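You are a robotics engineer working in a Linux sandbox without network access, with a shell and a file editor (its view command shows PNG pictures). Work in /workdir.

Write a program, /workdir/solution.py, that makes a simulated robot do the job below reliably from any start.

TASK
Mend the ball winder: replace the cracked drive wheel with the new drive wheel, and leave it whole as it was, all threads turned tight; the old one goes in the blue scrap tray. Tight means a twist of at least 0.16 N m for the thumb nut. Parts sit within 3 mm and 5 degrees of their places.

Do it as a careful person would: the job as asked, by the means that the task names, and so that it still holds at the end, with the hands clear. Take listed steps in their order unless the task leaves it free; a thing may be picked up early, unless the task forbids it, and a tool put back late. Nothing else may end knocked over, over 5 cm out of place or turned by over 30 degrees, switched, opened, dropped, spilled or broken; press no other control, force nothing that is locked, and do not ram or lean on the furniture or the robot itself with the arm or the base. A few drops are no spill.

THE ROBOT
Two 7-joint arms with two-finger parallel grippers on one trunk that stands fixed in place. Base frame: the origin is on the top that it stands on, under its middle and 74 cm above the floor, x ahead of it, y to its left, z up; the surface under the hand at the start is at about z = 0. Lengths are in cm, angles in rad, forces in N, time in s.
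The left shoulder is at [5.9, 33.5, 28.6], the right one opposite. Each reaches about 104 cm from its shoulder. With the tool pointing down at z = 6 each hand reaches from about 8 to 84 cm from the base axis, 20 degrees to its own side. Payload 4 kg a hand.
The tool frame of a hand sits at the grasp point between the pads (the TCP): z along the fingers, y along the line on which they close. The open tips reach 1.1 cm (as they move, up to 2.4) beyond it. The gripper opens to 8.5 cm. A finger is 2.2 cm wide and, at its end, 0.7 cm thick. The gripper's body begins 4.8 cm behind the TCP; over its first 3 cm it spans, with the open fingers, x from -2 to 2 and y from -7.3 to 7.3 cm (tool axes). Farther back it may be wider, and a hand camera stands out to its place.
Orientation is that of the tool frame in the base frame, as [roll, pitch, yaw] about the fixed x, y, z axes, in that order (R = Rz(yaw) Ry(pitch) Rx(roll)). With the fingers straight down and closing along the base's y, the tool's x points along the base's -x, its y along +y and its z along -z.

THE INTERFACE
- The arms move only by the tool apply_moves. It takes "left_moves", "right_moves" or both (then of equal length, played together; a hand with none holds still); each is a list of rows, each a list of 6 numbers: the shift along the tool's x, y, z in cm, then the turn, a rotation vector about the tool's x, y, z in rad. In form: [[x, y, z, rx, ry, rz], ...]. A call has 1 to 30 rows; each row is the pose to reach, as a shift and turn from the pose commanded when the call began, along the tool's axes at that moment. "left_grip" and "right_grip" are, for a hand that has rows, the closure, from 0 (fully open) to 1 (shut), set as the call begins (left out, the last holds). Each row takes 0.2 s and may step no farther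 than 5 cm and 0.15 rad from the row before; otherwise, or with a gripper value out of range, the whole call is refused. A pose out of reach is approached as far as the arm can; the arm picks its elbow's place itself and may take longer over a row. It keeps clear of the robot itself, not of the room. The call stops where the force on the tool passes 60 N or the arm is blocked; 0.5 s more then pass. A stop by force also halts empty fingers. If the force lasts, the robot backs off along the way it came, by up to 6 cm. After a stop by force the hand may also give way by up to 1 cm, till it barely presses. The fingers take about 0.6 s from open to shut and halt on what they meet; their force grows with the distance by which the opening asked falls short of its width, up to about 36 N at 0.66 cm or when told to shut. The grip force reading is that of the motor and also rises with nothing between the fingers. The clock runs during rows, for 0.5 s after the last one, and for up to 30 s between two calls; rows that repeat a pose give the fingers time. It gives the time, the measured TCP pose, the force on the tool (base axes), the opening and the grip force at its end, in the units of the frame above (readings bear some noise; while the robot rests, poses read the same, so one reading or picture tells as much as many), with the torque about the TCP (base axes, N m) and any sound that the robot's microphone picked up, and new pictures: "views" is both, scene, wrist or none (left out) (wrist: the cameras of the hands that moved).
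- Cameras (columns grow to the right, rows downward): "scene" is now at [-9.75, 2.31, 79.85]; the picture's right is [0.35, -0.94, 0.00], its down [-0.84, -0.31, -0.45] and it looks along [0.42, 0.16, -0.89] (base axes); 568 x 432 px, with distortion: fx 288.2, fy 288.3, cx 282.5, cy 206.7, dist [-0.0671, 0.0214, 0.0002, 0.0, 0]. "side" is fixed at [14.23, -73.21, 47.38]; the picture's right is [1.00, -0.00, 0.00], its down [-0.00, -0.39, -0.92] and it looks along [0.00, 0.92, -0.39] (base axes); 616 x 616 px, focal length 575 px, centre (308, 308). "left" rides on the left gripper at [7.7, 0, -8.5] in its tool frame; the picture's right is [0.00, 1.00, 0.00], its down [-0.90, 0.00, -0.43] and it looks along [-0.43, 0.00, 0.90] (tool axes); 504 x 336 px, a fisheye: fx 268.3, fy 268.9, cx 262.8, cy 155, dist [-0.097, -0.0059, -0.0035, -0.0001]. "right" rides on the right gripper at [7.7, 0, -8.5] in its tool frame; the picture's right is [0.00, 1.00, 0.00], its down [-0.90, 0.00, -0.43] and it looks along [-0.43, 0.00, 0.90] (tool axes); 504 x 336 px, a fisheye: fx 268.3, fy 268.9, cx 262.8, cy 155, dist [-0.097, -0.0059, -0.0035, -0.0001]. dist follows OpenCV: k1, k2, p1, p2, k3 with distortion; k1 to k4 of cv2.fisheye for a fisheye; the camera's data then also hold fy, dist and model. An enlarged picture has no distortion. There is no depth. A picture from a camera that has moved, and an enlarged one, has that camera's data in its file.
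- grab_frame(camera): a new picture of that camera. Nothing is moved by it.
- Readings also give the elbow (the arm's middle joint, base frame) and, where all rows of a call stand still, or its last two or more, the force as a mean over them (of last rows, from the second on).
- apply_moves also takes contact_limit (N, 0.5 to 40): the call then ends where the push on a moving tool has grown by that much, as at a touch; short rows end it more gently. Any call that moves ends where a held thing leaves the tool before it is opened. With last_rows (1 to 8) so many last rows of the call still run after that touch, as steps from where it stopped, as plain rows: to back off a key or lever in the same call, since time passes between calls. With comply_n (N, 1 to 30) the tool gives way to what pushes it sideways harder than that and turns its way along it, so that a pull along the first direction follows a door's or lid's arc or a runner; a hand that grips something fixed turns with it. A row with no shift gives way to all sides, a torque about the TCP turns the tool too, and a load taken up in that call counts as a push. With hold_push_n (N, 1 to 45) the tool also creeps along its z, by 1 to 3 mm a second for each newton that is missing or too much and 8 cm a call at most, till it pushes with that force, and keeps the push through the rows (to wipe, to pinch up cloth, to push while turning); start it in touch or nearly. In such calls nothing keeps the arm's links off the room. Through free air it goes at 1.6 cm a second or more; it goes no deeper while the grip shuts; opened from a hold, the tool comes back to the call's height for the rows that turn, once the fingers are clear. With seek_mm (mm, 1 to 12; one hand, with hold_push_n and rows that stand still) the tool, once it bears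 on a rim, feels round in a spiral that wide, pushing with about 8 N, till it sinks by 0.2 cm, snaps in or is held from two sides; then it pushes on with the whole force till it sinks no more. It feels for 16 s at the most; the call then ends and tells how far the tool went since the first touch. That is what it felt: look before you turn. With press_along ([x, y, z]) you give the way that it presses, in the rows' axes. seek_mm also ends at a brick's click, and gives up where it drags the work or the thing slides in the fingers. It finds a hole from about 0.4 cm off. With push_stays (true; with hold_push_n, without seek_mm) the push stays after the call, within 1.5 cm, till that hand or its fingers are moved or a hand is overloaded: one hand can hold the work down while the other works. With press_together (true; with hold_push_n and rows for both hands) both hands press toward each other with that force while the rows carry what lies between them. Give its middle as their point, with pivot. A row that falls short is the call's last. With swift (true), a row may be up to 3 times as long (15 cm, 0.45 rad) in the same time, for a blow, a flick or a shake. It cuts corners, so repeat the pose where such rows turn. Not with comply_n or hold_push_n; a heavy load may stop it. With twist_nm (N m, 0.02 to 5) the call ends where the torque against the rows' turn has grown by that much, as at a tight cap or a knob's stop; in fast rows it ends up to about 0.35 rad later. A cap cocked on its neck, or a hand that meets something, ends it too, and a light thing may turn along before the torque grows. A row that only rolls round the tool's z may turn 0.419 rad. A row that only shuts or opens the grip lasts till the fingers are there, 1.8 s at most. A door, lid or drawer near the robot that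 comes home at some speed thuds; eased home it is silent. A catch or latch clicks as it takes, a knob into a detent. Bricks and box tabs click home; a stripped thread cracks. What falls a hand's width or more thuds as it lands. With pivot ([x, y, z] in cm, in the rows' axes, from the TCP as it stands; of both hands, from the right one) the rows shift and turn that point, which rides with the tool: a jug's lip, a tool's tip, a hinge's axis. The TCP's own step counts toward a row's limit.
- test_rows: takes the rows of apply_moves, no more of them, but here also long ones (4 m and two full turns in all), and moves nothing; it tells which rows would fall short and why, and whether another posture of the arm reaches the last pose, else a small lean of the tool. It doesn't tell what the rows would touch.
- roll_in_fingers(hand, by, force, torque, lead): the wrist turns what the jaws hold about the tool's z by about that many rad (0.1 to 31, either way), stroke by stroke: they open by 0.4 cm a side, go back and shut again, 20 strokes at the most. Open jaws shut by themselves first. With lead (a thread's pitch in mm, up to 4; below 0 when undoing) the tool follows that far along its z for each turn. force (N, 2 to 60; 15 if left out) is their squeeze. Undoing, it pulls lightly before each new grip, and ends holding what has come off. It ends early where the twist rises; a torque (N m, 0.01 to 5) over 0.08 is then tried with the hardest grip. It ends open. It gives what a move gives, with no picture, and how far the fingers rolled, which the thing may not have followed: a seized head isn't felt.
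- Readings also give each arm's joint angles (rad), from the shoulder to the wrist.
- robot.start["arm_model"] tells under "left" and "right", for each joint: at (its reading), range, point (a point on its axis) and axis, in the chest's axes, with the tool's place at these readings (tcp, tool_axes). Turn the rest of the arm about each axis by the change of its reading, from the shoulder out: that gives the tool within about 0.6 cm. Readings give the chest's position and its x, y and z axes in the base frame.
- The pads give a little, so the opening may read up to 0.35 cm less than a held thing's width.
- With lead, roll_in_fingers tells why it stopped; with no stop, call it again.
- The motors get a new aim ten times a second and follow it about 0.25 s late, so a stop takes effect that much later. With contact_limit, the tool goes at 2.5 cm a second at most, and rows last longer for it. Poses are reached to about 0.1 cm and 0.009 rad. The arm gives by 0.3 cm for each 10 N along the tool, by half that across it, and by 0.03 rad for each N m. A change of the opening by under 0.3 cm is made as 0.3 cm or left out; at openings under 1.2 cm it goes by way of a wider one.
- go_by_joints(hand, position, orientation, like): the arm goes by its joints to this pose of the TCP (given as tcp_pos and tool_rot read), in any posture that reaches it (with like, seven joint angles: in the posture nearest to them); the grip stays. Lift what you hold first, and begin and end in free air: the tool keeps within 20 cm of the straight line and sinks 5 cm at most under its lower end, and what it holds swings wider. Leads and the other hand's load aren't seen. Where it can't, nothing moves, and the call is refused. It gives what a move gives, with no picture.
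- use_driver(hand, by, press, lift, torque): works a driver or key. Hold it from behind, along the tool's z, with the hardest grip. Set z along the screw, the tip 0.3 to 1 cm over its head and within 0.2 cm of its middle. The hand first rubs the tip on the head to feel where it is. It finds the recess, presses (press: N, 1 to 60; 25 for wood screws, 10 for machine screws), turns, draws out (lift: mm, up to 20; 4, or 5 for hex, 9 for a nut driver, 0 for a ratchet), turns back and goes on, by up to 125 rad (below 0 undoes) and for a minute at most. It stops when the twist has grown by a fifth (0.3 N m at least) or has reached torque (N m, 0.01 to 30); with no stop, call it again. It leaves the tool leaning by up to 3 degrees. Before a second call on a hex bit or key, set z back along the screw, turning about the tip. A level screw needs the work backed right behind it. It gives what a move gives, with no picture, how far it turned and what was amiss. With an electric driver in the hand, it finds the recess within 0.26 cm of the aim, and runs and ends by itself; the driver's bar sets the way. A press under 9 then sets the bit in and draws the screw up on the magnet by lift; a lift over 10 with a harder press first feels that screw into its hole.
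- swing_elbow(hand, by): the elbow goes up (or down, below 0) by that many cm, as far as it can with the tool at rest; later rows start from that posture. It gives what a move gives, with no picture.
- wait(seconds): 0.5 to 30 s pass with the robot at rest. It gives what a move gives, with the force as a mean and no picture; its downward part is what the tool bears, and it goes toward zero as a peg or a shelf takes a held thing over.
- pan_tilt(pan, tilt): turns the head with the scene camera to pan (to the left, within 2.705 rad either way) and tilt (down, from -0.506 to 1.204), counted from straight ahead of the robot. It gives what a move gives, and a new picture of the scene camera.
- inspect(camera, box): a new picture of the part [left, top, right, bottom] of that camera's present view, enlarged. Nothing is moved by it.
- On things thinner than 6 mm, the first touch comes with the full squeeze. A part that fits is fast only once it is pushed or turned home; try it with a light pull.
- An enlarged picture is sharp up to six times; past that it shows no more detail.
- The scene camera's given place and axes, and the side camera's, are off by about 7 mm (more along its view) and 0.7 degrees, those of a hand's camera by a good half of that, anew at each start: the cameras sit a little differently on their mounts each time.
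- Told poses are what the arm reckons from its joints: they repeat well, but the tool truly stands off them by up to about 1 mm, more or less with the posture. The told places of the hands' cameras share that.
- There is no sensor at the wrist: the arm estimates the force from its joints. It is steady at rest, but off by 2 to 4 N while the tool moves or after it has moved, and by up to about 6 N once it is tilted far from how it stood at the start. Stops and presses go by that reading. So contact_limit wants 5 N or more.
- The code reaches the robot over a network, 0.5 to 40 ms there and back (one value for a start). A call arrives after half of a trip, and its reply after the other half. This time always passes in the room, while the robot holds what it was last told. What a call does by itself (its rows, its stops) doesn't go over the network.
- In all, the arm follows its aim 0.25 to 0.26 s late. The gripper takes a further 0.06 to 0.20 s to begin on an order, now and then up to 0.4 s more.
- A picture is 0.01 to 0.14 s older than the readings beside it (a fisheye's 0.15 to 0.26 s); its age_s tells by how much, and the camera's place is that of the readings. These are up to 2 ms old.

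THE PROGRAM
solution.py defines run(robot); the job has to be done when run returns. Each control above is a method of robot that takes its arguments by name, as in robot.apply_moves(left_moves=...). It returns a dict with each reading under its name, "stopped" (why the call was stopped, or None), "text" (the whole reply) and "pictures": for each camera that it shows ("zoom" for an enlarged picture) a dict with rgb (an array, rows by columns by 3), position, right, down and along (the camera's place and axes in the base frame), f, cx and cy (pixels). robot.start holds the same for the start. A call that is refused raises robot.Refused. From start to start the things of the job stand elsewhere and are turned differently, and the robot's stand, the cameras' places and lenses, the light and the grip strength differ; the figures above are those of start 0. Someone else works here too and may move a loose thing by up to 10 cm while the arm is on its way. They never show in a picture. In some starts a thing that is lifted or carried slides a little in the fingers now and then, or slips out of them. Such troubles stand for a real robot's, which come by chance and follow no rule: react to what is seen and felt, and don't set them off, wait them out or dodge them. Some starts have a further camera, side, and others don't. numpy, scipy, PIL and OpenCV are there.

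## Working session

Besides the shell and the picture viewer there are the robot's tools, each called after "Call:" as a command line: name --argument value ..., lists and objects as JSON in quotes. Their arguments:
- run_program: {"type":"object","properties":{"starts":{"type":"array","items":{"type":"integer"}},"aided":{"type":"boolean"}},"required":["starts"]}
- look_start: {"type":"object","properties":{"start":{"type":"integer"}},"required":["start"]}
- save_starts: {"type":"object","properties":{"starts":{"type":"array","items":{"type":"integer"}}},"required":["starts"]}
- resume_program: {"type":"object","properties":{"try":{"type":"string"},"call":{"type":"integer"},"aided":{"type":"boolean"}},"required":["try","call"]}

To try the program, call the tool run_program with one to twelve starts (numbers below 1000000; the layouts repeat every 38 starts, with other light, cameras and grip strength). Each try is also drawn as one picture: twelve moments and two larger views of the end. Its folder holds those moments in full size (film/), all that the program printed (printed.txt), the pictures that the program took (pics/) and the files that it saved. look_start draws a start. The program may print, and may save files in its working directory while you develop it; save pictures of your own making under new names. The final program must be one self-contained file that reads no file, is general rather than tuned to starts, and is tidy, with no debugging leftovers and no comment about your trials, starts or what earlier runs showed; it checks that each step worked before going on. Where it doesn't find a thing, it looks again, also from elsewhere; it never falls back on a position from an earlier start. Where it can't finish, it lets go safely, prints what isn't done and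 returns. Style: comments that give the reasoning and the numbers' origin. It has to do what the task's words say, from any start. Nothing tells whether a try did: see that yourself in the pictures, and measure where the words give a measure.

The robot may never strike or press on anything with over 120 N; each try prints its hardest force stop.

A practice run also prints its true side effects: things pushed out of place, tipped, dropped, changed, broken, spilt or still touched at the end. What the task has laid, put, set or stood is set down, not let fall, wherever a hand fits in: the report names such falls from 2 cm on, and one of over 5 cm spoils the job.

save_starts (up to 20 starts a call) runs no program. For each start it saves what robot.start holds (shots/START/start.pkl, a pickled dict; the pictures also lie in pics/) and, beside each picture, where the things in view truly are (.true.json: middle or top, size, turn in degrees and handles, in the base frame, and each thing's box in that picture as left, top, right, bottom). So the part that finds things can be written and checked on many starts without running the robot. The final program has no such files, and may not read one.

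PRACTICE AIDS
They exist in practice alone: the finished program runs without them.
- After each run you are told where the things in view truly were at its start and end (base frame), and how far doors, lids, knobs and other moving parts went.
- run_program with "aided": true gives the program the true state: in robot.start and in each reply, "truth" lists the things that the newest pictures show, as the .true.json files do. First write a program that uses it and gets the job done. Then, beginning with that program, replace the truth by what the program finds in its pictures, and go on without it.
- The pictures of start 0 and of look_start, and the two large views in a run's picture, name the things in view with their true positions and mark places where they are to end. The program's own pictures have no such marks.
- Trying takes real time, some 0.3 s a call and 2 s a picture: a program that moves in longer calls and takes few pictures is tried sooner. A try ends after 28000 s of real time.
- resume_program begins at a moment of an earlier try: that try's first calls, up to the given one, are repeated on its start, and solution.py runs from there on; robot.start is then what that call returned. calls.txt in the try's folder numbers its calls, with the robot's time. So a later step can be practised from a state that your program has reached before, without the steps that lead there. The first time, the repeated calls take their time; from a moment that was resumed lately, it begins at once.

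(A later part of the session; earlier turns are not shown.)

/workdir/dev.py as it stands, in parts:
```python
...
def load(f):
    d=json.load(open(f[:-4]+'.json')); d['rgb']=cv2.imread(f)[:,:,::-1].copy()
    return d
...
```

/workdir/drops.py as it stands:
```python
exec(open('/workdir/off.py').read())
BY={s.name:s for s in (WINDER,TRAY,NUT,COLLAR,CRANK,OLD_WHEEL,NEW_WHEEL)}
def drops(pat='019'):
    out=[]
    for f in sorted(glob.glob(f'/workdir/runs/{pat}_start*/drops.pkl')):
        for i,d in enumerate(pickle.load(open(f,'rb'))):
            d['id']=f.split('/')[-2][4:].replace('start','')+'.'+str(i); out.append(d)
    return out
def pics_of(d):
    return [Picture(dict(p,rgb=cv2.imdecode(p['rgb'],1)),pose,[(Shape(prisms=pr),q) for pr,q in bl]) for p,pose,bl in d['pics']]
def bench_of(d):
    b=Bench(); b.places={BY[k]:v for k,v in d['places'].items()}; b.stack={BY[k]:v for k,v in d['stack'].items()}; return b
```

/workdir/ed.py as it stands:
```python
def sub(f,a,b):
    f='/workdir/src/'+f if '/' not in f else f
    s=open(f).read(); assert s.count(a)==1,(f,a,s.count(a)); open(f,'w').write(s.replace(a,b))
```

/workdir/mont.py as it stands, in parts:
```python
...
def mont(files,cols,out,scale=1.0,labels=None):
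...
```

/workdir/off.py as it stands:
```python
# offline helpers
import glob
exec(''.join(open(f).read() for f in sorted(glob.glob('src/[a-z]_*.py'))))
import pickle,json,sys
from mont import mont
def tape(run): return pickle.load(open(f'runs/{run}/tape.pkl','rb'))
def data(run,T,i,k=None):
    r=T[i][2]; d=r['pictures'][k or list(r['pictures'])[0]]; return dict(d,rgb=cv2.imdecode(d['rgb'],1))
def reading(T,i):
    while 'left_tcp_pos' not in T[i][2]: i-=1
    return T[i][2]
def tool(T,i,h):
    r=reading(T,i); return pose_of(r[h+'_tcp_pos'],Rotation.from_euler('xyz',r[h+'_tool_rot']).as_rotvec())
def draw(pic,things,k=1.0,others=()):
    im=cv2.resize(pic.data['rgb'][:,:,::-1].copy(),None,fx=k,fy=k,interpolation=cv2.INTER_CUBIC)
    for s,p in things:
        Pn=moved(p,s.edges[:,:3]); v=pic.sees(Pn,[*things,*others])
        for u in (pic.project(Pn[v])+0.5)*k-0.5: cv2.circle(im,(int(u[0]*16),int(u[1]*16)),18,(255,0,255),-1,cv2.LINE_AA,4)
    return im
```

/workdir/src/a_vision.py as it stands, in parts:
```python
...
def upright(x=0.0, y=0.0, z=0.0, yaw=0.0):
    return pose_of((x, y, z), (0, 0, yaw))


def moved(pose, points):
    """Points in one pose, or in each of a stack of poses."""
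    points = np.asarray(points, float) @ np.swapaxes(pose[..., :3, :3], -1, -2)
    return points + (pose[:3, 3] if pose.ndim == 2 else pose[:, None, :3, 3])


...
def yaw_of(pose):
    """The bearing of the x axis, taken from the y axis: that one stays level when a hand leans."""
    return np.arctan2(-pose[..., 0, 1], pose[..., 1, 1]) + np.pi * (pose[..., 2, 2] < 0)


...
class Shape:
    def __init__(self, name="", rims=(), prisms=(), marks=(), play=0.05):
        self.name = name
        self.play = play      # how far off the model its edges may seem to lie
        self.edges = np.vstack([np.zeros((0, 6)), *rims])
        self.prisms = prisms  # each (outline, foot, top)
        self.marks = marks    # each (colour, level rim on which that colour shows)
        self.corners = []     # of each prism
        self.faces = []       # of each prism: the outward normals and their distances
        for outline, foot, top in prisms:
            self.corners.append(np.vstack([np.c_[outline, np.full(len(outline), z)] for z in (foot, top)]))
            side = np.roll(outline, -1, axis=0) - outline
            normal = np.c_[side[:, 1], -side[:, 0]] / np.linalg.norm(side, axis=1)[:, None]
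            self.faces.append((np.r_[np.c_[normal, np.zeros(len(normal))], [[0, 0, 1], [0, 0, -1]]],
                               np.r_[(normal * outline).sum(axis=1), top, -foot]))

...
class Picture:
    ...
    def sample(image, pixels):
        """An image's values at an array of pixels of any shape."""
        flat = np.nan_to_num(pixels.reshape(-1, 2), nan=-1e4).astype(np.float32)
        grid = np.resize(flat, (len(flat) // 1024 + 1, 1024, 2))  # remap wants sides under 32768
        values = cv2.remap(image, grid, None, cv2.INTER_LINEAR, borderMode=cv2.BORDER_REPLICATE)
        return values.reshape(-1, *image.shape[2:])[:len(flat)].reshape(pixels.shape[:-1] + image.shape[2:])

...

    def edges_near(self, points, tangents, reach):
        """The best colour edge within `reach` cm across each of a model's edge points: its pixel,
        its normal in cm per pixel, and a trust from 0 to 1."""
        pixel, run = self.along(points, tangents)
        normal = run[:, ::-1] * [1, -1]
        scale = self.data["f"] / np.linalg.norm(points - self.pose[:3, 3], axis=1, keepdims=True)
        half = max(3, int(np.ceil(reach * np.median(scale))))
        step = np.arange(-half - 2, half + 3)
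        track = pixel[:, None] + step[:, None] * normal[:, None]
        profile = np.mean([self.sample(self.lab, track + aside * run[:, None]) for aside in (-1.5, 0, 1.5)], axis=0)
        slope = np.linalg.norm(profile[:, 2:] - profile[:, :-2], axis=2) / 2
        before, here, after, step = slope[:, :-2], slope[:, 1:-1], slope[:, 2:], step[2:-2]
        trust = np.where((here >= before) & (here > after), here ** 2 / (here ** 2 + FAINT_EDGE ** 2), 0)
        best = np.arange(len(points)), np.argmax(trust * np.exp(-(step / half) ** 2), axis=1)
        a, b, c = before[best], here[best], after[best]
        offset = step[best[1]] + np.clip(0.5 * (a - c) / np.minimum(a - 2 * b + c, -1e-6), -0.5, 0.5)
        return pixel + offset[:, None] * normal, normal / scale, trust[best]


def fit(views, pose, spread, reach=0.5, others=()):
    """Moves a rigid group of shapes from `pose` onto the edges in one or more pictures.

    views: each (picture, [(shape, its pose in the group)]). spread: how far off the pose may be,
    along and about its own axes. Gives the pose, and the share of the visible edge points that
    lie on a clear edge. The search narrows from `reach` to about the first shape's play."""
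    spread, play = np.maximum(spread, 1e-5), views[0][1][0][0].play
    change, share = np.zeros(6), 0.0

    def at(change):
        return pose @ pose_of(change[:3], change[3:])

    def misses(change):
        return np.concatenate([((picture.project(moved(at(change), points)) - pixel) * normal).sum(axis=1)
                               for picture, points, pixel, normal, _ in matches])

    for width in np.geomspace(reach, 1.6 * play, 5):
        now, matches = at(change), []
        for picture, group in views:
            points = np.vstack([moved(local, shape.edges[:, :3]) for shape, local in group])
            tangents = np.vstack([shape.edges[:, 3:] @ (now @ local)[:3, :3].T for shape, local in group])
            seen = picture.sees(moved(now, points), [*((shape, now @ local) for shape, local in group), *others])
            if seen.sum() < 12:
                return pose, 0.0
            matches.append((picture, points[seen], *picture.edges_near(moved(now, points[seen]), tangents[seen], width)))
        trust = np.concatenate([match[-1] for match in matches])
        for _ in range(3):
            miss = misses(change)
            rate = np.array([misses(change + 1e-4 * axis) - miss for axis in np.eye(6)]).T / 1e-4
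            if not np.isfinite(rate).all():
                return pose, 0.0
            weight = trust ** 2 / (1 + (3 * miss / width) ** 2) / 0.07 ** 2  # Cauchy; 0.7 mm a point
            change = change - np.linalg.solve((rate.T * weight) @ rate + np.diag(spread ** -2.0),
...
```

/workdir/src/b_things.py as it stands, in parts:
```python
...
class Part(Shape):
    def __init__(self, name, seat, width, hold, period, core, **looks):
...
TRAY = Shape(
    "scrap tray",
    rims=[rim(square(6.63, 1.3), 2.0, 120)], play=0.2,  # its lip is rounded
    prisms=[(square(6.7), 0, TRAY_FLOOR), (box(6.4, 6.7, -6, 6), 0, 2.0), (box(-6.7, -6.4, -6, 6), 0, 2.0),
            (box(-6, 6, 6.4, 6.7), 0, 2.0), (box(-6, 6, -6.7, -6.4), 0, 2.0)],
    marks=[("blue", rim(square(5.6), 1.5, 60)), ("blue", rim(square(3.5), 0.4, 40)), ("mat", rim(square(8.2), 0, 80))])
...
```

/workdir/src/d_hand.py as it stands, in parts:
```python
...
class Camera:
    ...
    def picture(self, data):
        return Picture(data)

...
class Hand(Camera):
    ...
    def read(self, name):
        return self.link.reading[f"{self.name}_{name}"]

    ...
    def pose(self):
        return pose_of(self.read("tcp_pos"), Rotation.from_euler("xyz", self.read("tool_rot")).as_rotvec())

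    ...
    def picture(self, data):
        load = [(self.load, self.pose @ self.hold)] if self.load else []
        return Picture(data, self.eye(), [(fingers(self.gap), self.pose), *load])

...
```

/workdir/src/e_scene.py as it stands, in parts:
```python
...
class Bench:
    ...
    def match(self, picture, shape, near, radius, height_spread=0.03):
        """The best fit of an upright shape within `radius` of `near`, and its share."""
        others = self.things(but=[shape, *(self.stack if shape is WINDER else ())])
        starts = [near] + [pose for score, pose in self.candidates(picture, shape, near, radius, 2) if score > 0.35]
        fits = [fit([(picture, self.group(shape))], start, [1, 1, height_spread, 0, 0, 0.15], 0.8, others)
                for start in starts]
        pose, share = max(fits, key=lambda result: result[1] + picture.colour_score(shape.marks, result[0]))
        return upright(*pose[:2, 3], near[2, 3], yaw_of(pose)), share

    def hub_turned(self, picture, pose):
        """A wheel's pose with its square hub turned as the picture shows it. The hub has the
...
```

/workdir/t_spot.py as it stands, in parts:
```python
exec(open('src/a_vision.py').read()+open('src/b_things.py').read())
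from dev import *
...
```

View /workdir/v/a.png

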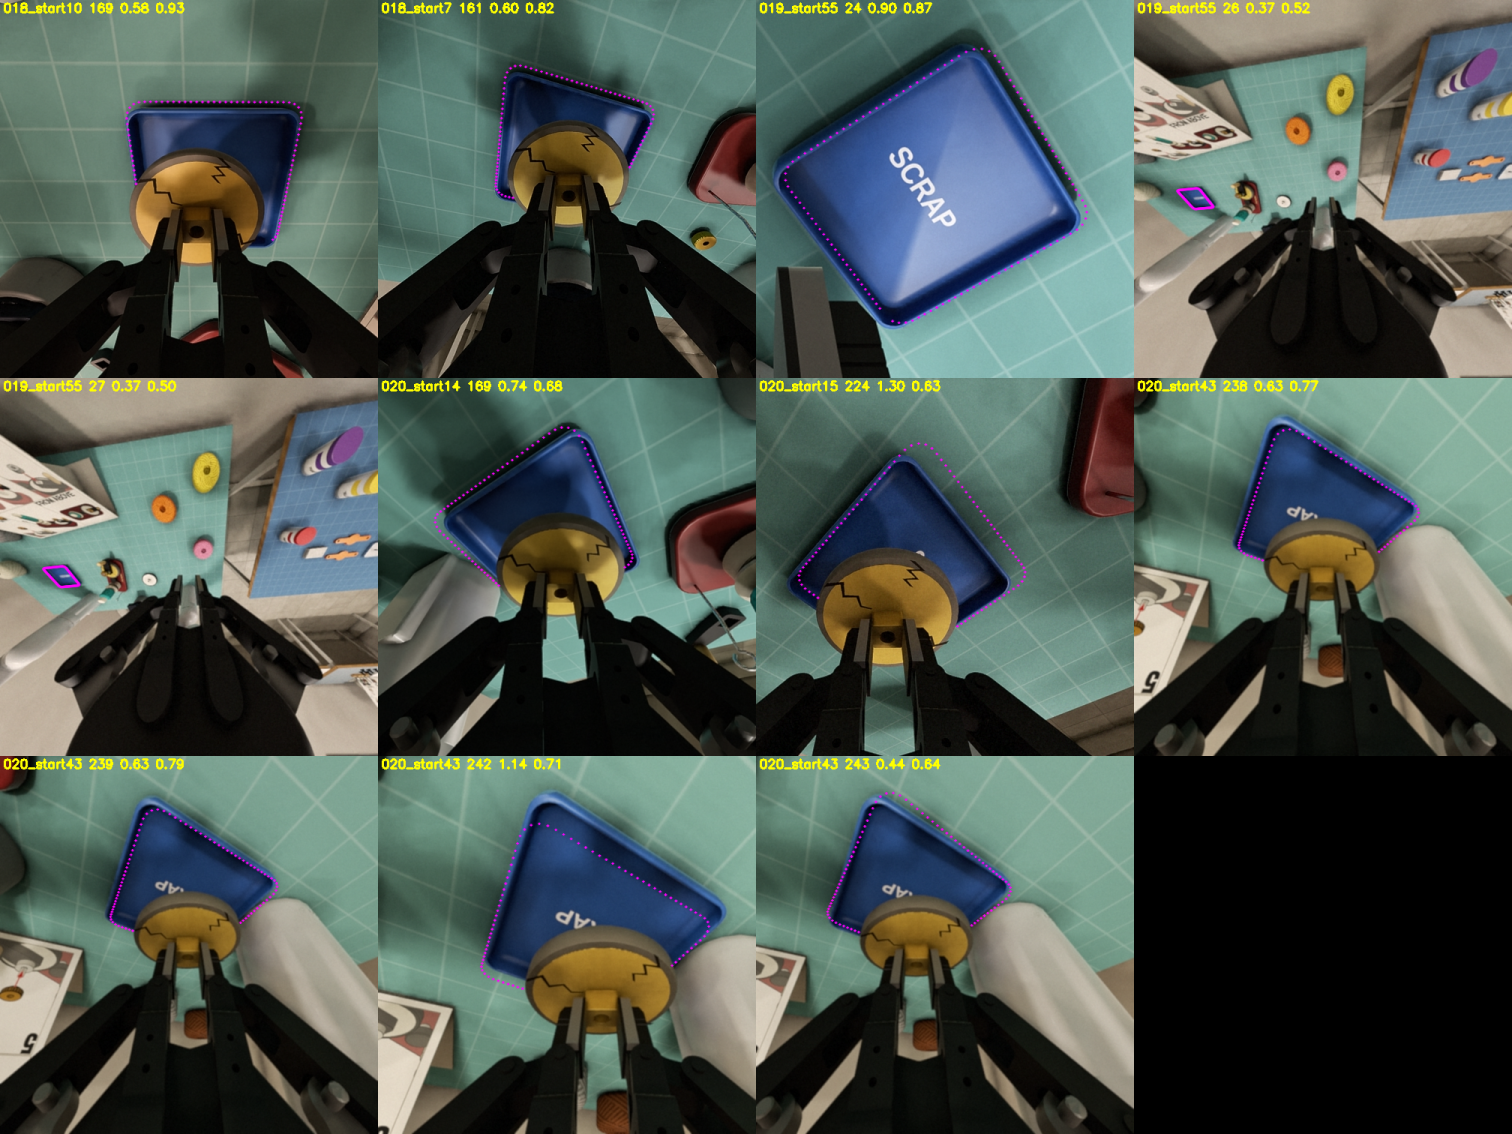

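```bash
cd /workdir && python3 - <<'EOF'
from ed import sub
sub('a_vision.py','''    def __init__(self, name="", rims=(), prisms=(), marks=(), play=0.05):
        self.name = name
        self.play = play      # how far off the model its edges may seem to lie
''','''    def __init__(self, name="", rims=(), prisms=(), marks=(), tint=None):
        self.name = name
        self.tint = tint      # for a shape with soft edges: the colour that ends at them
''')
sub('a_vision.py','''lie on a clear edge. The search narrows from `reach` to about the first shape's play."""
    spread, play = np.maximum(spread, 1e-5), views[0][1][0][0].play
''','''lie on a clear edge: within 0.5 mm, or 2 mm if it is soft. The search narrows from `reach` on."""
    spread, tint = np.maximum(spread, 1e-5), views[0][1][0][0].tint
    play = 0.2 if tint else 0.05
''')
sub('a_vision.py','''*picture.edges_near(moved(now, points[seen]), tangents[seen], width)))''','''*picture.edges_near(moved(now, points[seen]), tangents[seen], width, tint)))''')
sub('a_vision.py','''    def edges_near(self, points, tangents, reach):''','''    def edges_near(self, points, tangents, reach, tint=None):''')
sub('a_vision.py','''        profile = np.mean([self.sample(self.lab, track''','''        image = np.dstack([10 * self.colours[tint]] * 2) if tint else self.lab
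        profile = np.mean([self.sample(image, track''')
sub('b_things.py','''play=0.2,  # its lip is rounded''','''tint="blue",  # its lip is rounded''')
sub('e_scene.py','''[1, 1, height_spread, 0, 0, 0.15], 0.8, others)''','''[1, 1, height_spread, 0, 0, 0.15], 1.6 if shape.tint else 0.8, others)''')
EOF
cat > /tmp/t2.py <<'EOF'
exec(open('/workdir/drops.py').read())
cases=pickle.load(open('/tmp/tray.pkl','rb'))
ims=[];labs=[];R=[]
for run,L,p,cam,tr in cases:
    pic=Picture(dict(p,rgb=cv2.imdecode(p['rgb'],1)),L['eye'],[(Shape(prisms=pr),q) for pr,q in L['blinds']])
    b=bench_of(L); pose,share=b.match(pic,TRAY,L['near'],*L['args'])
    e=np.linalg.norm(pose[:2,3]-tr[:2]); R.append((cam!='scene',e,share))
    if (cam!='scene' and e>0.45) or share<0.72:
        print(run,L['n'],cam,round(e,2),round(share,2),pic.pose[:3,3].round(0),L['args']); ims.append(draw(pic,[(TRAY,pose)])); labs.append(f'{run} {L["n"]} {e:.2f} {share:.2f}')
R=np.array(R)
for h in (0,1):
    r=R[R[:,0]==h]; print('hand' if h else 'head',len(r),'err',np.percentile(r[:,1],[50,90,100]).round(2),'share',np.percentile(r[:,2],[0,10,50]).round(2))
mont(ims,4,'v/a.png',0.6,labs)
EOF
python3 /tmp/t2.py
```

```text
016_start0 24 left 0.73 0.62 [38. 56. 45.] (2.0, 0.03)
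019_start54 24 scene 4.24 0.66 [-10.   4.  80.] (2.0, 1.5)
019_start55 24 left 0.64 0.72 [29. 65. 46.] (2.0, 0.03)
019_start55 26 right 0.53 0.45 [ 45. -37.  46.] (2.0, 0.03)
019_start55 27 right 0.51 0.44 [ 45. -37.  46.] (2.0, 0.03)
020_start16 29 scene 5.09 0.66 [-11.   4.  80.] (2.0, 1.5)
020_start16 35 scene 5.07 0.66 [-11.   4.  80.] (2.0, 1.5)
020_start16 38 scene 5.63 0.66 [-11.  -4.  80.] (2.0, 1.5)
020_start16 41 scene 0.7 0.45 [-10.   0.  80.] (2.0, 1.5)
020_start16 46 left 0.41 0.45 [45. 33. 42.] (2.0, 0.03)
head 42 err [1.8  3.58 5.63] share [0.45 0.67 0.95]
hand 36 err [0.23 0.46 0.73] share [0.44 0.67 0.96]
```

```bash
cd /workdir && python3 - <<'EOF'
from ed import sub
sub('e_scene.py','''        return upright(*pose[:2, 3], near[2, 3], yaw_of(pose)), share

    def hub''','''        ray = pose[:3, 3] - picture.pose[:3, 3]  # an error in size shows as one in depth, so go back along the view
        return upright(*pose[:3, 3] + ray * (near[2, 3] - pose[2, 3]) / ray[2], yaw_of(pose)), share

    def hub''')
EOF
python3 /tmp/t2.py
```

```text
016_start0 24 left 0.69 0.62 [38. 56. 45.] (2.0, 0.03)
019_start54 24 scene 2.35 0.66 [-10.   4.  80.] (2.0, 1.5)
019_start55 24 left 0.58 0.72 [29. 65. 46.] (2.0, 0.03)
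019_start55 26 right 0.6 0.45 [ 45. -37.  46.] (2.0, 0.03)
019_start55 27 right 0.59 0.44 [ 45. -37.  46.] (2.0, 0.03)
020_start16 29 scene 1.25 0.66 [-11.   4.  80.] (2.0, 1.5)
020_start16 35 scene 1.24 0.66 [-11.   4.  80.] (2.0, 1.5)
020_start16 38 scene 1.48 0.66 [-11.  -4.  80.] (2.0, 1.5)
020_start16 41 scene 0.6 0.45 [-10.   0.  80.] (2.0, 1.5)
020_start16 46 left 0.33 0.45 [45. 33. 42.] (2.0, 0.03)
head 42 err [0.76 1.83 2.41] share [0.45 0.67 0.95]
hand 36 err [0.25 0.49 0.69] share [0.44 0.67 0.96]
```

View /workdir/v/a.png

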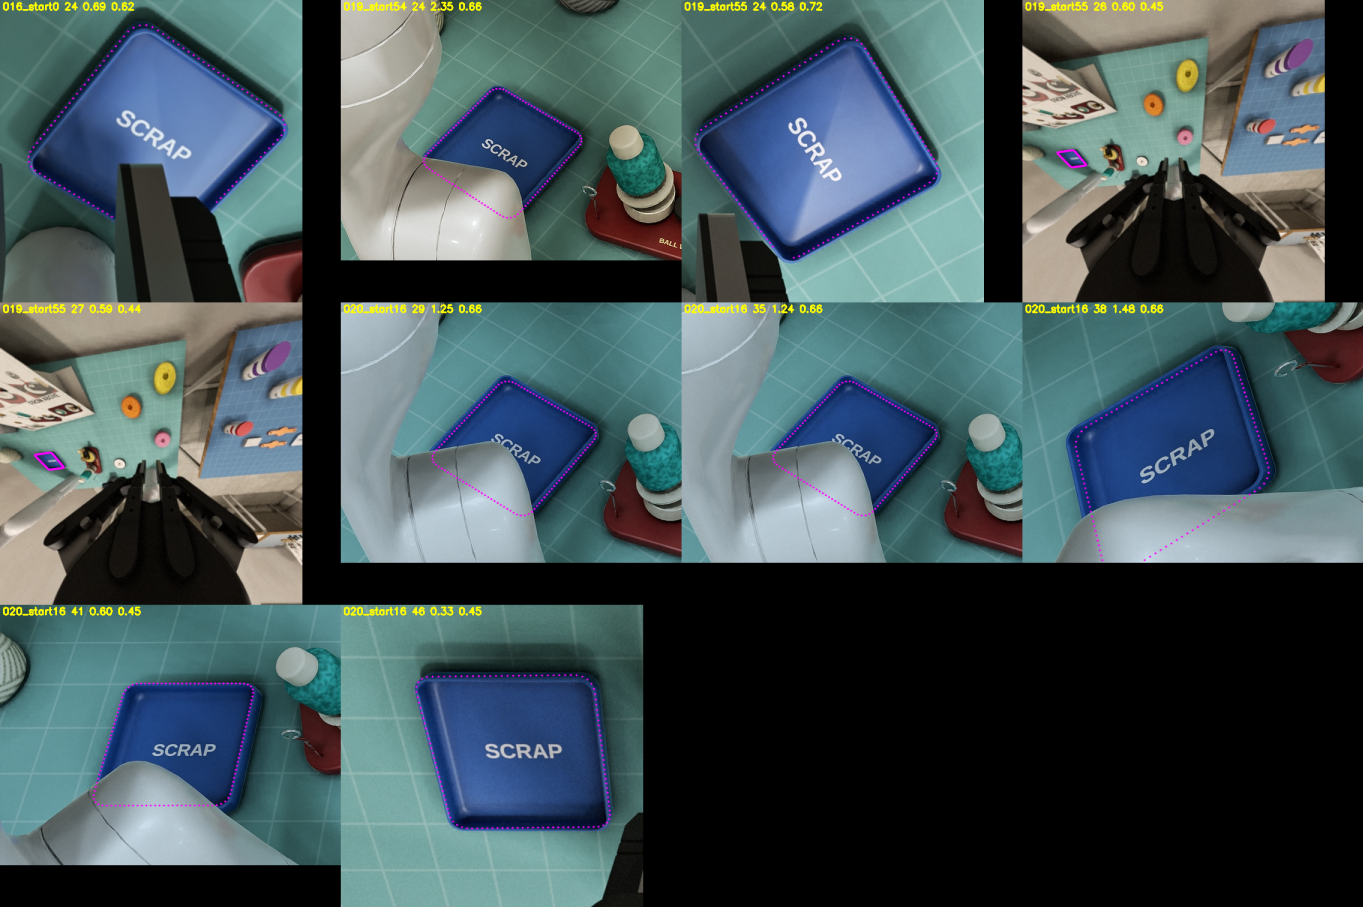

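```bash
cd /workdir && python3 - <<'EOF'
from ed import sub
sub('a_vision.py','or 2 mm if it is soft','or 4 mm if it is soft')
sub('a_vision.py','play = 0.2 if tint','play = 0.4 if tint')
EOF
python3 /tmp/t2.py
```

```text
016_start0 24 left 0.62 0.96 [38. 56. 45.] (2.0, 0.03)
019_start54 24 scene 2.35 0.68 [-10.   4.  80.] (2.0, 1.5)
019_start55 24 left 0.52 0.97 [29. 65. 46.] (2.0, 0.03)
019_start55 26 right 0.63 0.58 [ 45. -37.  46.] (2.0, 0.03)
019_start55 27 right 0.63 0.56 [ 45. -37.  46.] (2.0, 0.03)
020_start16 29 scene 1.24 0.69 [-11.   4.  80.] (2.0, 1.5)
020_start16 35 scene 1.24 0.69 [-11.   4.  80.] (2.0, 1.5)
020_start16 38 scene 1.45 0.69 [-11.  -4.  80.] (2.0, 1.5)
020_start16 41 scene 0.61 0.48 [-10.   0.  80.] (2.0, 1.5)
head 42 err [0.76 1.83 2.41] share [0.48 0.7  0.97]
hand 36 err [0.25 0.42 0.63] share [0.56 0.95 0.96]
```

```bash
cd /workdir && for s in 16 18 19; do echo "=== $s"; grep -v "^ \|stroke\|NOTE\|HOLD\|seated\|hub_turned" runs/020_start$s/log.txt | cut -c1-200 | tail -42; done
```

```text
=== 16
[0] PLAN {np.int64(1), np.int64(2), np.int64(7)}
[7] calibrate left True [ 7.215  0.061 -8.578] [-0.3485 -0.3437  1.5455]
[15] calibrate right True [ 8.208  0.033 -8.558] [-0.3458 -0.3495  1.5401]
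[20] match ball winder (31.81 20.45 0.00 | -71.0 tilt 0.0) share 0.35 col 0.78 moved 0.88 true (31.50 21.62 6.9 | -74 0)
[22] match ball winder (31.37 21.82 0.00 | -77.5 tilt 0.0) share 0.46 col 0.80 moved 1.37 true (31.50 21.62 6.9 | -74 0)
[24] match ball winder (31.37 21.35 0.00 | -74.7 tilt 0.0) share 0.15 col 0.77 moved 0.51 true (31.50 21.62 6.9 | -74 0)
[27] match ball winder (31.14 20.23 0.00 | -74.0 tilt 0.0) share 0.57 col 0.76 moved 1.56 true (31.50 21.62 6.9 | -74 0)
[29] match scrap tray (26.33 49.04 0.00 | 0.0 tilt 0.0) share 0.36 col 0.65 moved 0.97 true (25.20 50.00 0.4 | -90 )
[31] match scrap tray (25.15 50.10 0.00 | 2.0 tilt 0.0) share 0.41 col 0.94 moved 0.18 true (25.20 50.00 0.4 | -90 )
[35] match scrap tray (26.36 49.06 0.00 | -0.0 tilt 0.0) share 0.37 col 0.66 moved 0.95 true (25.20 50.00 0.4 | -90 )
[38] match scrap tray (25.17 50.86 0.00 | 89.3 tilt 0.0) share 0.19 col 0.76 moved 0.92 true (25.20 50.00 0.4 | -90 )
[41] match scrap tray (25.65 49.79 0.00 | 89.8 tilt 0.0) share 0.47 col 0.73 moved 0.73 true (25.20 50.00 0.4 | -90 )
[46] match scrap tray (25.20 50.11 0.00 | 90.0 tilt 0.0) share 0.63 col 1.00 moved 0.44 true (25.20 50.00 0.4 | -90 )
[48] match new wheel (6.90 10.77 0.00 | -1.5 tilt 0.0) share 0.99 col 0.89 moved 0.25 true (8.20 11.70 1.4 | -11 0)
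[48] ===== take_off thumb nut
[52] CHOSE right thumb nut lean 0.0 0.0 twist -0.06 1.02 slack 12.0 20.3 (18.00 17.00 0.00 | 0.0 tilt 0.0)
[56] match ball winder (31.44 21.61 0.00 | -74.5 tilt 0.0) share 0.75 col 0.72 moved 1.41 true (31.50 21.62 6.9 | -74 0)
[57] CHOSE right thumb nut lean 0.0 0.0 twist 0.18 1.28 slack 10.7 20.3 (18.00 17.00 0.00 | 0.0 tilt 0.0)
[61] match ball winder (31.45 21.62 0.00 | -74.5 tilt 0.0) share 0.77 col 0.71 moved 0.01 true (31.50 21.62 6.9 | -74 0)
[69] gap 2.88
[110] pull 1.0 [31.46, 21.61, 10.51]
[120] down (18.48 18.06 0.04 | 30.0 tilt 0.1) [0.8, -3.5, 0.6]
[124] match thumb nut (18.53 18.07 0.00 | 30.6 tilt 0.0) share 0.90 col 1.00 moved 0.06 true (18.50 18.10 0.7 | -131 0)
[124] ===== take_off collar
[125] CHOSE right collar lean 0.0 0.0 twist 0.18 1.43 slack 10.8 21.2 (23.50 10.00 0.00 | 0.0 tilt 0.0)
[129] match ball winder (31.44 21.60 0.00 | -74.3 tilt 0.0) share 0.77 col 0.70 moved 0.02 true (31.50 21.62 6.9 | -74 0)
[136] gap 2.39
[140] DROP collar (23.53 9.84 5.06 | -79.4 tilt 0.5) 14.2 from axle
[141] TROUBLE: dropped collar
[151] fallen collar (2.16, '(23.51 10.03 0.01 | 2.8 tilt 0.0)', 0.55) (1.45, '(23.59 10.40 1.30 | -98.7 tilt 90.0)', 0.4)  true (23.50 10.10 0.5 | -87 0)
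[159] fallen collar (2.52, '(23.51 10.05 0.01 | -9.9 tilt 0.0)', 0.97) (2.5, '(23.51 10.05 0.01 | 2.1 tilt 0.0)', 0.96)  true (23.50 10.10 0.5 | -87 0)
[159] ===== take_off crank
[160] CHOSE right crank lean 0.22 0.22 twist 0.79 -1.86 slack 16.3 21.7 (35.00 6.00 0.00 | 135.0 tilt 0.0)
[164] match ball winder (31.47 21.62 0.00 | -74.3 tilt 0.0) share 0.80 col 0.81 moved 0.03 true (31.50 21.62 6.9 | -74 0)
[171] gap 3.2
[175] DROP crank (29.69 18.33 9.37 | -73.7 tilt 0.2) 3.7 from axle
[176] TROUBLE: dropped crank
[186] fallen crank (1.33, '(26.62 15.22 1.55 | -89.2 tilt 81.6)', 0.44) (1.22, '(26.31 15.03 -0.33 | -83.8 tilt 13.7)', 0.16)  true (24.13 14.92 2.0 | -82 75)
[194] fallen crank (1.47, '(26.52 15.24 1.77 | -104.8 tilt 75.3)', 0.68) (1.02, '(26.32 15.25 -0.49 | -90.4 tilt 7.7)', 0.2)  true (24.13 14.92 2.0 | -82 75)
[194] Traceback (most recent call last):
<run_path>.Impasse: the crank has fallen where I can't reach it

=== 18
[0] PLAN {np.int64(1), np.int64(2), np.int64(7)}
[7] calibrate right True [ 8.125  0.044 -7.961] [-0.3517 -0.3468  1.5444]
[15] calibrate left True [ 8.115  0.267 -8.986] [-0.3447 -0.3474  1.5432]
[20] match ball winder (21.06 -22.00 0.00 | -90.7 tilt 0.0) share 0.67 col 0.88 moved 0.06 true (19.90 -22.50 6.9 | -90 0)
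[22] match scrap tray (26.59 15.56 0.00 | -0.3 tilt 0.0) share 0.77 col 1.00 moved 0.41 true (25.20 15.00 0.4 | -90 )
[24] match new wheel (31.87 -41.92 0.00 | -0.4 tilt 0.0) share 0.92 col 0.87 moved 0.56 true (30.90 -42.50 1.4 | -148 0)
[24] ===== take_off thumb nut
[25] CHOSE left thumb nut lean 0.0 0.0 twist 0.24 1.57 slack 13.8 14.0 (35.00 -17.00 0.00 | 0.0 tilt 0.0)
[29] match ball winder (19.92 -22.41 0.00 | -90.2 tilt 0.0) share 0.78 col 0.77 moved 1.22 true (19.90 -22.50 6.9 | -90 0)
[30] CHOSE left thumb nut lean 0.0 0.0 twist 0.27 -1.86 slack 13.7 22.8 (7.50 -15.00 0.00 | 135.0 tilt 0.0)
[34] match ball winder (19.92 -22.43 0.00 | -90.2 tilt 0.0) share 0.75 col 0.84 moved 0.02 true (19.90 -22.50 6.9 | -90 0)
[42] gap 2.89
[75] pull 9.7 [19.85, -22.47, 9.92]
[81] pull 1.1 [19.89, -22.41, 10.36]
[91] down (33.53 -17.52 0.10 | 15.1 tilt 0.1) [-2.4, 1.3, 6.2]
[95] match thumb nut (33.53 -17.55 0.00 | 15.8 tilt 0.0) share 0.94 col 1.00 moved 0.03 true (33.50 -17.50 0.7 | -23 0)
[95] ===== take_off collar
[96] CHOSE left collar lean 0.0 0.0 twist 0.27 -1.06 slack 13.9 22.8 (6.50 -15.00 0.00 | -180.0 tilt 0.0)
[100] match ball winder (19.90 -22.44 0.00 | -90.2 tilt 0.0) share 0.80 col 0.83 moved 0.02 true (19.90 -22.50 6.9 | -90 0)
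[108] gap 2.51
[112] DROP collar (15.86 -20.23 10.07 | -93.5 tilt 0.2) 4.6 from axle
[113] TROUBLE: dropped collar
[123] fallen collar (1.2, '(19.63 -16.10 4.18 | -10.3 tilt 9.2)', 0.22) (1.17, '(20.04 -14.72 8.08 | 179.5 tilt 79.1)', 0.32)  true (-1.70 -16.00 1.2 | 169 90)
[132] fallen collar (1.2, '(20.59 -15.04 6.99 | -16.1 tilt 10.9)', 0.42) (1.08, '(20.14 -16.34 4.01 | -9.7 tilt 0.0)', 0.28)  true (-1.70 -16.00 1.2 | 169 90)
[140] fallen collar (1.17, '(17.61 -20.19 5.39 | -83.4 tilt 76.7)', 0.54) (1.0, '(16.69 -21.49 5.49 | 166.7 tilt 90.0)', 0.34)  true (-1.70 -16.00 1.2 | 169 90)
[141] CHOSE left collar lean 0.0 0.77 twist 0.52 1.83 slack 17.1 12.6 (33.06 -7.77 0.95 | 6.1 tilt 32.5)
[152] gap 0.0
[152] TROUBLE: the fingers have missed the collar
[162] fallen collar (1.29, '(20.58 -25.97 6.53 | 131.5 tilt 96.6)', 0.56) (1.25, '(23.57 -22.01 5.24 | 58.8 tilt 83.4)', 0.23)  true (-1.70 -16.00 1.2 | 169 90)
[170] fallen collar (1.3, '(20.68 -25.50 7.15 | 30.1 tilt 95.5)', 0.53) (1.14, '(21.56 -25.57 7.08 | -140.3 tilt 84.8)', 0.49)  true (-1.70 -16.00 1.2 | 169 90)
[170] Traceback (most recent call last):
<run_path>.Impasse: the collar has fallen where I can't reach it

=== 19
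[0] PLAN {np.int64(0), np.int64(1), np.int64(2)}
[8] calibrate left True [ 7.839  0.316 -9.14 ] [-0.3443 -0.3461  1.5424]
[16] calibrate right True [ 7.582 -0.095 -7.931] [-0.3487 -0.3501  1.5405]
[21] match ball winder (14.82 0.16 0.00 | -149.1 tilt 0.0) share 0.68 col 0.82 moved 0.76 true (14.83 -0.59 6.9 | -149 0)
[23] match scrap tray (25.38 30.75 0.00 | 89.6 tilt 0.0) share 0.76 col 1.00 moved 0.67 true (25.20 30.00 0.4 | -90 )
[25] match new wheel (8.56 -18.91 0.00 | 0.7 tilt 0.0) share 0.97 col 1.00 moved 0.11 true (8.70 -19.70 1.4 | 177 0)
[25] ===== take_off thumb nut
[26] CHOSE right thumb nut lean 0.0 0.0 twist -0.51 -1.48 slack 10.7 20.9 (10.00 13.00 0.00 | 165.0 tilt 0.0)
[30] match ball winder (14.85 -0.61 0.00 | -149.1 tilt 0.0) share 0.78 col 0.82 moved 0.77 true (14.83 -0.59 6.9 | -149 0)
[38] gap 2.89
[75] pull -1.1 [14.89, -0.55, 10.44]
[79] DROP thumb nut (12.19 8.68 18.92 | 9.1 tilt 0.2) 9.7 from axle
[80] TROUBLE: dropped thumb nut
[90] fallen thumb nut (1.69, '(15.93 6.72 2.65 | 60.5 tilt 57.0)', 0.61) (1.49, '(6.90 2.15 1.31 | 4.6 tilt 175.6)', 0.39)  true (6.90 2.20 0.8 | 38 177)
[99] fallen thumb nut (0.86, '(16.40 6.06 2.94 | 119.5 tilt 90.0)', 0.35)  true (6.90 2.20 0.8 | 38 177)
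[109] fallen thumb nut (1.67, '(6.85 2.18 1.32 | -8.5 tilt 177.6)', 0.8) (1.55, '(6.87 2.19 -0.56 | -5.5 tilt 1.5)', 0.75)  true (6.90 2.20 0.8 | 38 177)
[109] Traceback (most recent call last):
<run_path>.Impasse: the thumb nut has fallen where I can't reach it
```

```bash
cd /workdir && for s in 17 40 14 15 43; do echo "=== $s"; grep -E "DROP|TROUBLE|fallen|=====|stopped" runs/020_start$s/log.txt | cut -c1-170 ; done; ls runs/020_start16 runs/020_start16/film
```

```text
=== 17
[27] ===== take_off thumb nut
[91] ===== take_off collar
[108] DROP collar (24.78 3.89 9.34 | -14.2 tilt 0.1) 4.5 from axle
[109] TROUBLE: dropped collar
[119] fallen collar (2.15, '(23.65 1.26 0.04 | -17.3 tilt 0.0)', 0.55) (1.57, '(22.46 4.27 2.84 | 75.8 tilt 90.0)', 0.41)  true (23.60 1.30 0.5 | -15 0)
[127] fallen collar (2.42, '(23.66 1.30 0.05 | -4.1 tilt 0.0)', 0.97) (1.37, '(23.64 1.66 1.28 | -81.6 tilt 90.0)', 0.4)  true (23.60 1.30 0.5 | -15 0)
[127] ===== take_off crank
[155] ===== scrap cracked wheel
[182] ===== put_on new wheel
[210] ===== put_on crank
[227] DROP crank (31.93 -6.68 1.62 | -29.1 tilt 0.5) 14.8 from axle
[228] TROUBLE: dropped crank
[238] fallen crank (1.73, '(36.39 -2.82 1.76 | -131.0 tilt 90.0)', 0.53) (0.94, '(24.10 2.45 3.51 | 133.1 tilt 70.0)', 0.38)  true (37.93 -0.93 1.5 | -42 90)
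[246] fallen crank (1.99, '(36.42 -2.78 1.81 | 48.7 tilt 90.0)', 0.77) (1.01, '(36.77 -3.63 1.75 | -124.2 tilt 90.0)', 0.2)  true (37.93 -0.93 1.5 | -42 90)
[275] fallen crank (1.89, '(23.88 -4.18 0.03 | -71.4 tilt 0.0)', 0.63) (1.07, '(26.08 -4.22 -0.41 | -102.3 tilt 10.9)', 0.21)  true (23.88 -4.08 2.4 | -72 0)
[283] fallen crank (2.04, '(23.88 -4.18 0.00 | -71.5 tilt 0.0)', 0.8) (0.97, '(21.51 -5.69 0.02 | -43.3 tilt 0.0)', 0.25)  true (23.88 -4.08 2.4 | -72 0)
[306]    apply_moves stopped: stopped in row 19 (left hand): the force on the tool changed by as much as was asked; the commanded pose now lies on the row's line, as far 
[310] ===== put_on collar
[334]    apply_moves stopped: stopped in row 11 (left hand): the force on the tool changed by as much as was asked; the commanded pose now lies on the row's line, as far 
[335]    apply_moves stopped: stopped in row 5 (left hand): it sank and bears again, or is held from two sides; the commanded pose is now the measured one
[339] ===== put_on thumb nut
[359] DROP thumb nut (29.19 13.95 8.92 | 142.9 tilt 0.3) 6.8 from axle
[360] TROUBLE: dropped thumb nut
[370] fallen thumb nut (2.01, '(29.51 13.75 0.23 | 0.4 tilt 8.1)', 0.51) (1.96, '(29.35 13.90 1.97 | 9.1 tilt 172.7)', 0.44)  true (29.40 13.90 0.7 | 65 0)
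[378] fallen thumb nut (2.12, '(29.50 13.85 0.09 | -11.7 tilt 3.4)', 0.9) (1.64, '(29.43 13.89 1.47 | -11.1 tilt 162.6)', 0.56)  true (29.40 13.90 0.7 | 65 0)
[410] ===== turn_back crank
[410] ===== tighten thumb nut
[459]    apply_moves stopped: stopped in row 22 (left hand): the torque grew by the amount asked; the commanded pose is now the measured one
[478]    apply_moves stopped: stopped in row 4 (left hand): the torque grew by the amount asked; the commanded pose is now the measured one
=== 40
[27] ===== take_off thumb nut
[93] ===== take_off collar
[110] DROP collar (17.55 -20.58 10.24 | -169.9 tilt 0.2) 1.3 from axle
[111] TROUBLE: dropped collar
[121] fallen collar (2.29, '(16.02 -18.56 4.13 | -7.8 tilt 2.2)', 0.86) (1.33, '(26.70 -13.99 1.00 | 1.4 tilt 94.4)', 0.51)  true (16.00 -18.60 4.7 | 165 0)
[130] fallen collar (2.43, '(16.02 -18.59 4.17 | -3.3 tilt 0.2)', 0.98) (1.21, '(16.11 -18.16 5.28 | -104.4 tilt 85.0)', 0.5)  true (16.00 -18.60 4.7 | 165 0)
[145]    apply_moves stopped: stopped in row 9 (left hand): the held thing left the tool; the commanded pose is now the measured one
[145] TROUBLE: the collar has slipped out of the fingers
[155] fallen collar (1.43, '(18.02 -17.81 5.25 | -114.4 tilt 96.4)', 0.43) (1.23, '(16.05 -15.63 1.29 | 97.7 tilt 90.0)', 0.3)  true (16.00 -15.30 1.2 | 177 90)
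[163] fallen collar (1.55, '(18.65 -18.02 5.36 | -139.6 tilt 81.8)', 0.67) (1.25, '(16.84 -15.73 1.29 | 82.8 tilt 90.0)', 0.54)  true (16.00 -15.30 1.2 | 177 90)
[175] TROUBLE: the fingers have missed the collar
[185] fallen collar (1.76, '(16.04 -15.70 1.21 | -91.6 tilt 90.0)', 0.73) (1.65, '(16.07 -14.82 1.21 | -91.4 tilt 90.0)', 0.67)  true (16.00 -15.30 1.2 | 177 90)
[193] fallen collar (2.06, '(16.05 -15.69 1.18 | 87.0 tilt 90.0)', 0.89) (2.01, '(16.10 -14.80 1.17 | 87.1 tilt 90.0)', 0.89)  true (16.00 -15.30 1.2 | 177 90)
[225] fallen collar (2.34, '(10.20 -8.94 -0.03 | 5.5 tilt 0.0)', 0.71) (1.81, '(10.10 -8.99 1.64 | 76.1 tilt 43.1)', 0.49)  true (9.90 -9.00 1.0 | -69 159)
[234] fallen collar (2.48, '(10.21 -8.93 -0.07 | -6.4 tilt 0.0)', 0.96) (2.44, '(10.21 -8.93 -0.07 | 6.4 tilt 0.0)', 0.95)  true (9.90 -9.00 1.0 | -69 159)
[234] ===== take_off crank
[256]    apply_moves stopped: stopped in row 9 (left hand): the force on the tool changed by as much as was asked; the commanded pose now lies on the row's line, as far a
[260] ===== scrap cracked wheel
[274]    apply_moves stopped: stopped in row 16 (left hand): the held thing left the tool; the commanded pose is now the measured one
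[274] TROUBLE: the cracked wheel has slipped out of the fingers
[284] fallen cracked wheel (2.44, '(18.24 -21.65 2.78 | -10.8 tilt 0.2)', 0.88) (2.44, '(18.24 -21.66 2.78 | -7.5 tilt 0.1)', 0.88)  true (18.20 -21.80 4.2 | -170 0)
[293] fallen cracked wheel (2.44, '(18.25 -21.67 2.72 | 2.6 tilt 0.4)', 0.94) (2.42, '(18.25 -21.67 2.72 | -2.5 tilt 0.4)', 0.94)  true (18.20 -21.80 4.2 | -170 0)
[324] fallen cracked wheel (2.41, '(26.00 -8.58 -0.06 | -9.8 tilt 0.0)', 0.73) (2.41, '(26.00 -8.59 -0.05 | 6.0 tilt 0.0)', 0.72)  true (18.20 -21.80 4.2 | -170 0)
[332] fallen cracked wheel (0.7, '(31.05 -6.93 -0.35 | 5.3 tilt 13.9)', 0.17)  true (18.20 -21.80 4.2 | -170 0)
[340] fallen cracked wheel (2.37, '(34.00 -5.29 -0.07 | -3.0 tilt 0.0)', 0.7) (2.36, '(34.00 -5.29 -0.07 | -1.9 tilt 0.0)', 0.7)  true (18.20 -21.80 4.2 | -170 0)
[349] fallen cracked wheel (2.53, '(34.04 -5.30 -0.07 | 3.0 tilt 0.0)', 0.97) (2.53, '(34.04 -5.30 -0.07 | -0.8 tilt 0.0)', 0.97)  true (18.20 -21.80 4.2 | -170 0)
[382] ===== put_on new wheel
[410] ===== put_on crank
[427] DROP crank (2.45 -16.02 4.62 | -117.0 tilt 0.2) 16.8 from axle
[428] TROUBLE: dropped crank
[438] fallen crank (2.05, '(4.01 -15.16 -0.02 | -131.7 tilt 0.0)', 0.69) (1.09, '(5.77 -18.08 -0.02 | -166.0 tilt 0.0)', 0.27)  true (18.30 -21.79 6.6 | -169 0)
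[447] fallen crank (2.08, '(3.96 -15.14 -0.10 | -131.8 tilt 0.0)', 0.77) (1.02, '(5.62 -17.71 -0.02 | -162.5 tilt 0.0)', 0.28)  true (18.30 -21.79 6.6 | -169 0)
[475] ===== put_on collar
[492] DROP collar (18.81 -17.91 9.12 | 26.0 tilt 0.0) 3.8 from axle
[493] TROUBLE: dropped collar
[503] fallen collar (1.94, '(18.78 -17.92 4.05 | -16.8 tilt 2.1)', 0.77) (1.28, '(16.00 -22.78 6.89 | -88.0 tilt 90.0)', 0.35)  true (18.70 -18.00 4.7 | -36 180)
[512] fallen collar (2.28, '(18.77 -17.97 4.11 | -20.4 tilt 0.1)', 0.95) (1.11, '(17.96 -17.88 5.35 | 78.0 tilt 110.3)', 0.5)  true (18.70 -18.00 4.7 | -36 180)
[544] fallen collar (2.28, '(0.45 -14.50 -0.06 | -12.6 tilt 0.0)', 0.72) (1.36, '(0.70 -14.68 1.44 | -122.6 tilt 51.6)', 0.37)  true (0.40 -14.60 0.5 | -15 179)
[553] fallen collar (2.32, '(0.49 -14.48 -0.06 | 0.2 tilt 0.0)', 0.9) (1.21, '(1.10 -15.02 1.30 | -39.2 tilt 90.0)', 0.33)  true (0.40 -14.60 0.5 | -15 179)
[575]    apply_moves stopped: stopped in row 12 (left hand): the force on the tool changed by as much as was asked; the commanded pose now lies on the row's line, as far 
[576]    apply_moves stopped: stopped in row 5 (left hand): it sank and bears again, or is held from two sides; the commanded pose is now the measured one
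[580] ===== put_on thumb nut
[608] ===== turn_back crank
[608] ===== tighten thumb nut
[662]    apply_moves stopped: stopped in row 25 (left hand): the torque grew by the amount asked; the commanded pose is now the measured one
=== 14
[26] ===== take_off thumb nut
[93] ===== take_off collar
[118] ===== take_off crank
[145] ===== scrap cracked wheel
=== 15
[25] ===== take_off thumb nut
[90] ===== take_off collar
[107] DROP collar (16.74 -4.33 10.17 | -119.9 tilt 0.1) 1.2 from axle
[108] TROUBLE: dropped collar
[118] fallen collar (2.46, '(22.33 -6.11 -0.16 | -9.8 tilt 1.9)', 0.81) (1.29, '(14.64 -6.84 6.81 | 69.0 tilt 95.8)', 0.46)  true (22.40 -6.10 0.5 | -110 180)
[126] fallen collar (2.49, '(22.34 -6.13 -0.04 | -3.7 tilt 0.3)', 0.98) (1.51, '(21.73 -6.43 1.04 | 9.0 tilt 9.1)', 0.51)  true (22.40 -6.10 0.5 | -110 180)
[126] ===== take_off crank
[141] DROP crank (17.04 -6.80 9.85 | -120.4 tilt 0.5) 3.1 from axle
[142] TROUBLE: dropped crank
[152] fallen crank (1.43, '(28.69 -12.80 2.27 | 58.1 tilt 90.0)', 0.32) (1.22, '(31.77 -14.67 1.13 | 68.9 tilt 87.5)', 0.38)  true (27.70 -14.72 1.5 | -34 90)
[160] fallen crank (1.93, '(28.96 -12.72 1.69 | 56.1 tilt 90.0)', 0.8) (1.11, '(31.79 -14.68 2.25 | 174.0 tilt 72.8)', 0.33)  true (27.70 -14.72 1.5 | -34 90)
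[191] fallen crank (2.08, '(34.02 -13.55 -0.10 | 85.1 tilt 0.0)', 0.71) (1.13, '(35.76 -13.41 -0.03 | 103.1 tilt 0.0)', 0.24)  true (34.07 -13.54 2.4 | 85 0)
[199] fallen crank (2.04, '(34.03 -13.52 -0.07 | 85.0 tilt 0.0)', 0.78) (1.08, '(37.16 -12.92 -0.04 | 116.9 tilt 0.0)', 0.29)  true (34.07 -13.54 2.4 | 85 0)
[199] ===== scrap cracked wheel
=== 43
[26] ===== take_off thumb nut
[86] DROP thumb nut (26.97 12.98 4.96 | -144.6 tilt 0.2) 14.0 from axle
[87] TROUBLE: dropped thumb nut
[97] fallen thumb nut (1.96, '(27.04 12.98 -0.06 | 8.6 tilt 0.0)', 0.56) (1.72, '(27.10 12.94 1.48 | -3.4 tilt 180.0)', 0.34)  true (27.00 13.00 0.7 | -108 0)
[105] fallen thumb nut (2.2, '(27.06 12.98 -0.00 | 2.2 tilt 0.0)', 0.93) (2.17, '(27.06 12.98 -0.00 | -6.2 tilt 0.0)', 0.93)  true (27.00 13.00 0.7 | -108 0)
[105] ===== take_off collar
[122] DROP collar (-0.03 13.97 6.98 | 102.7 tilt 0.1) 13.6 from axle
[123] TROUBLE: dropped collar
[133] fallen collar (2.24, '(0.03 14.15 -0.03 | -4.0 tilt 0.0)', 0.61) (1.38, '(-0.09 14.51 1.28 | 103.0 tilt 90.0)', 0.35)  true (0.00 14.10 0.5 | 105 0)
[142] fallen collar (2.46, '(0.04 14.16 -0.01 | 0.4 tilt 0.0)', 0.95) (2.46, '(0.04 14.16 -0.01 | -2.2 tilt 0.0)', 0.94)  true (0.00 14.10 0.5 | 105 0)
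[142] ===== take_off crank
[157]    apply_moves stopped: stopped in row 12 (right hand): the held thing left the tool; the commanded pose is now the measured one
[157] TROUBLE: the crank has slipped out of the fingers
[167] fallen crank (1.76, '(13.13 10.37 4.09 | 84.2 tilt 0.3)', 0.66) (1.23, '(13.22 15.25 3.93 | -88.1 tilt 5.0)', 0.3)  true (13.12 10.36 6.6 | 84 0)
[175] fallen crank (1.98, '(13.11 10.35 4.12 | 84.1 tilt 0.3)', 0.84) (1.23, '(11.00 10.94 4.24 | 61.7 tilt 1.0)', 0.38)  true (13.12 10.36 6.6 | 84 0)
[195]    apply_moves stopped: stopped in row 9 (right hand): the force on the tool changed by as much as was asked; the commanded pose now lies on the row's line, as far 
[206] fallen crank (2.12, '(21.76 21.58 -0.03 | 0.0 tilt 0.5)', 0.73) (2.12, '(21.77 21.58 -0.03 | 0.2 tilt 0.0)', 0.73)  true (21.75 21.60 2.4 | 0 0)
[214] fallen crank (2.2, '(21.73 21.60 -0.00 | 0.0 tilt 0.0)', 0.84) (1.02, '(23.93 17.06 0.01 | 51.7 tilt 0.0)', 0.31)  true (21.75 21.60 2.4 | 0 0)
[214] ===== scrap cracked wheel
runs/020_start16:
calls.txt
drops.pkl
film
film.png
log.txt
looks.pkl
pics
printed.txt
solution.py
tape.pkl

runs/020_start16/film:
00_0s.png
01_19s.png
02_34s.png
03_44s.png
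04_48s.png
05_67s.png
06_83s.png
07_105s.png
08_140s.png
09_182s.png
10_216s.png
11_265s.png
```

```bash
cd /workdir && cat > /tmp/t3.py <<'EOF'
exec(open('/workdir/drops.py').read())
D={d['id']:d for d in drops('020')}
ims=[];labs=[]
for k in sys.argv[1:]:
    d=D[k]
    for p in pics_of(d):
        ims.append(cv2.resize(draw(p,[(BY[d['part']],d['result'][0][0])]),(460,460))); labs.append(k)
mont(ims,4,'v/a.png',0.85,labs)
EOF
python3 /tmp/t3.py 19.0 19.2 16.2 16.3 18.0 18.2
```

```text
(no output)
```

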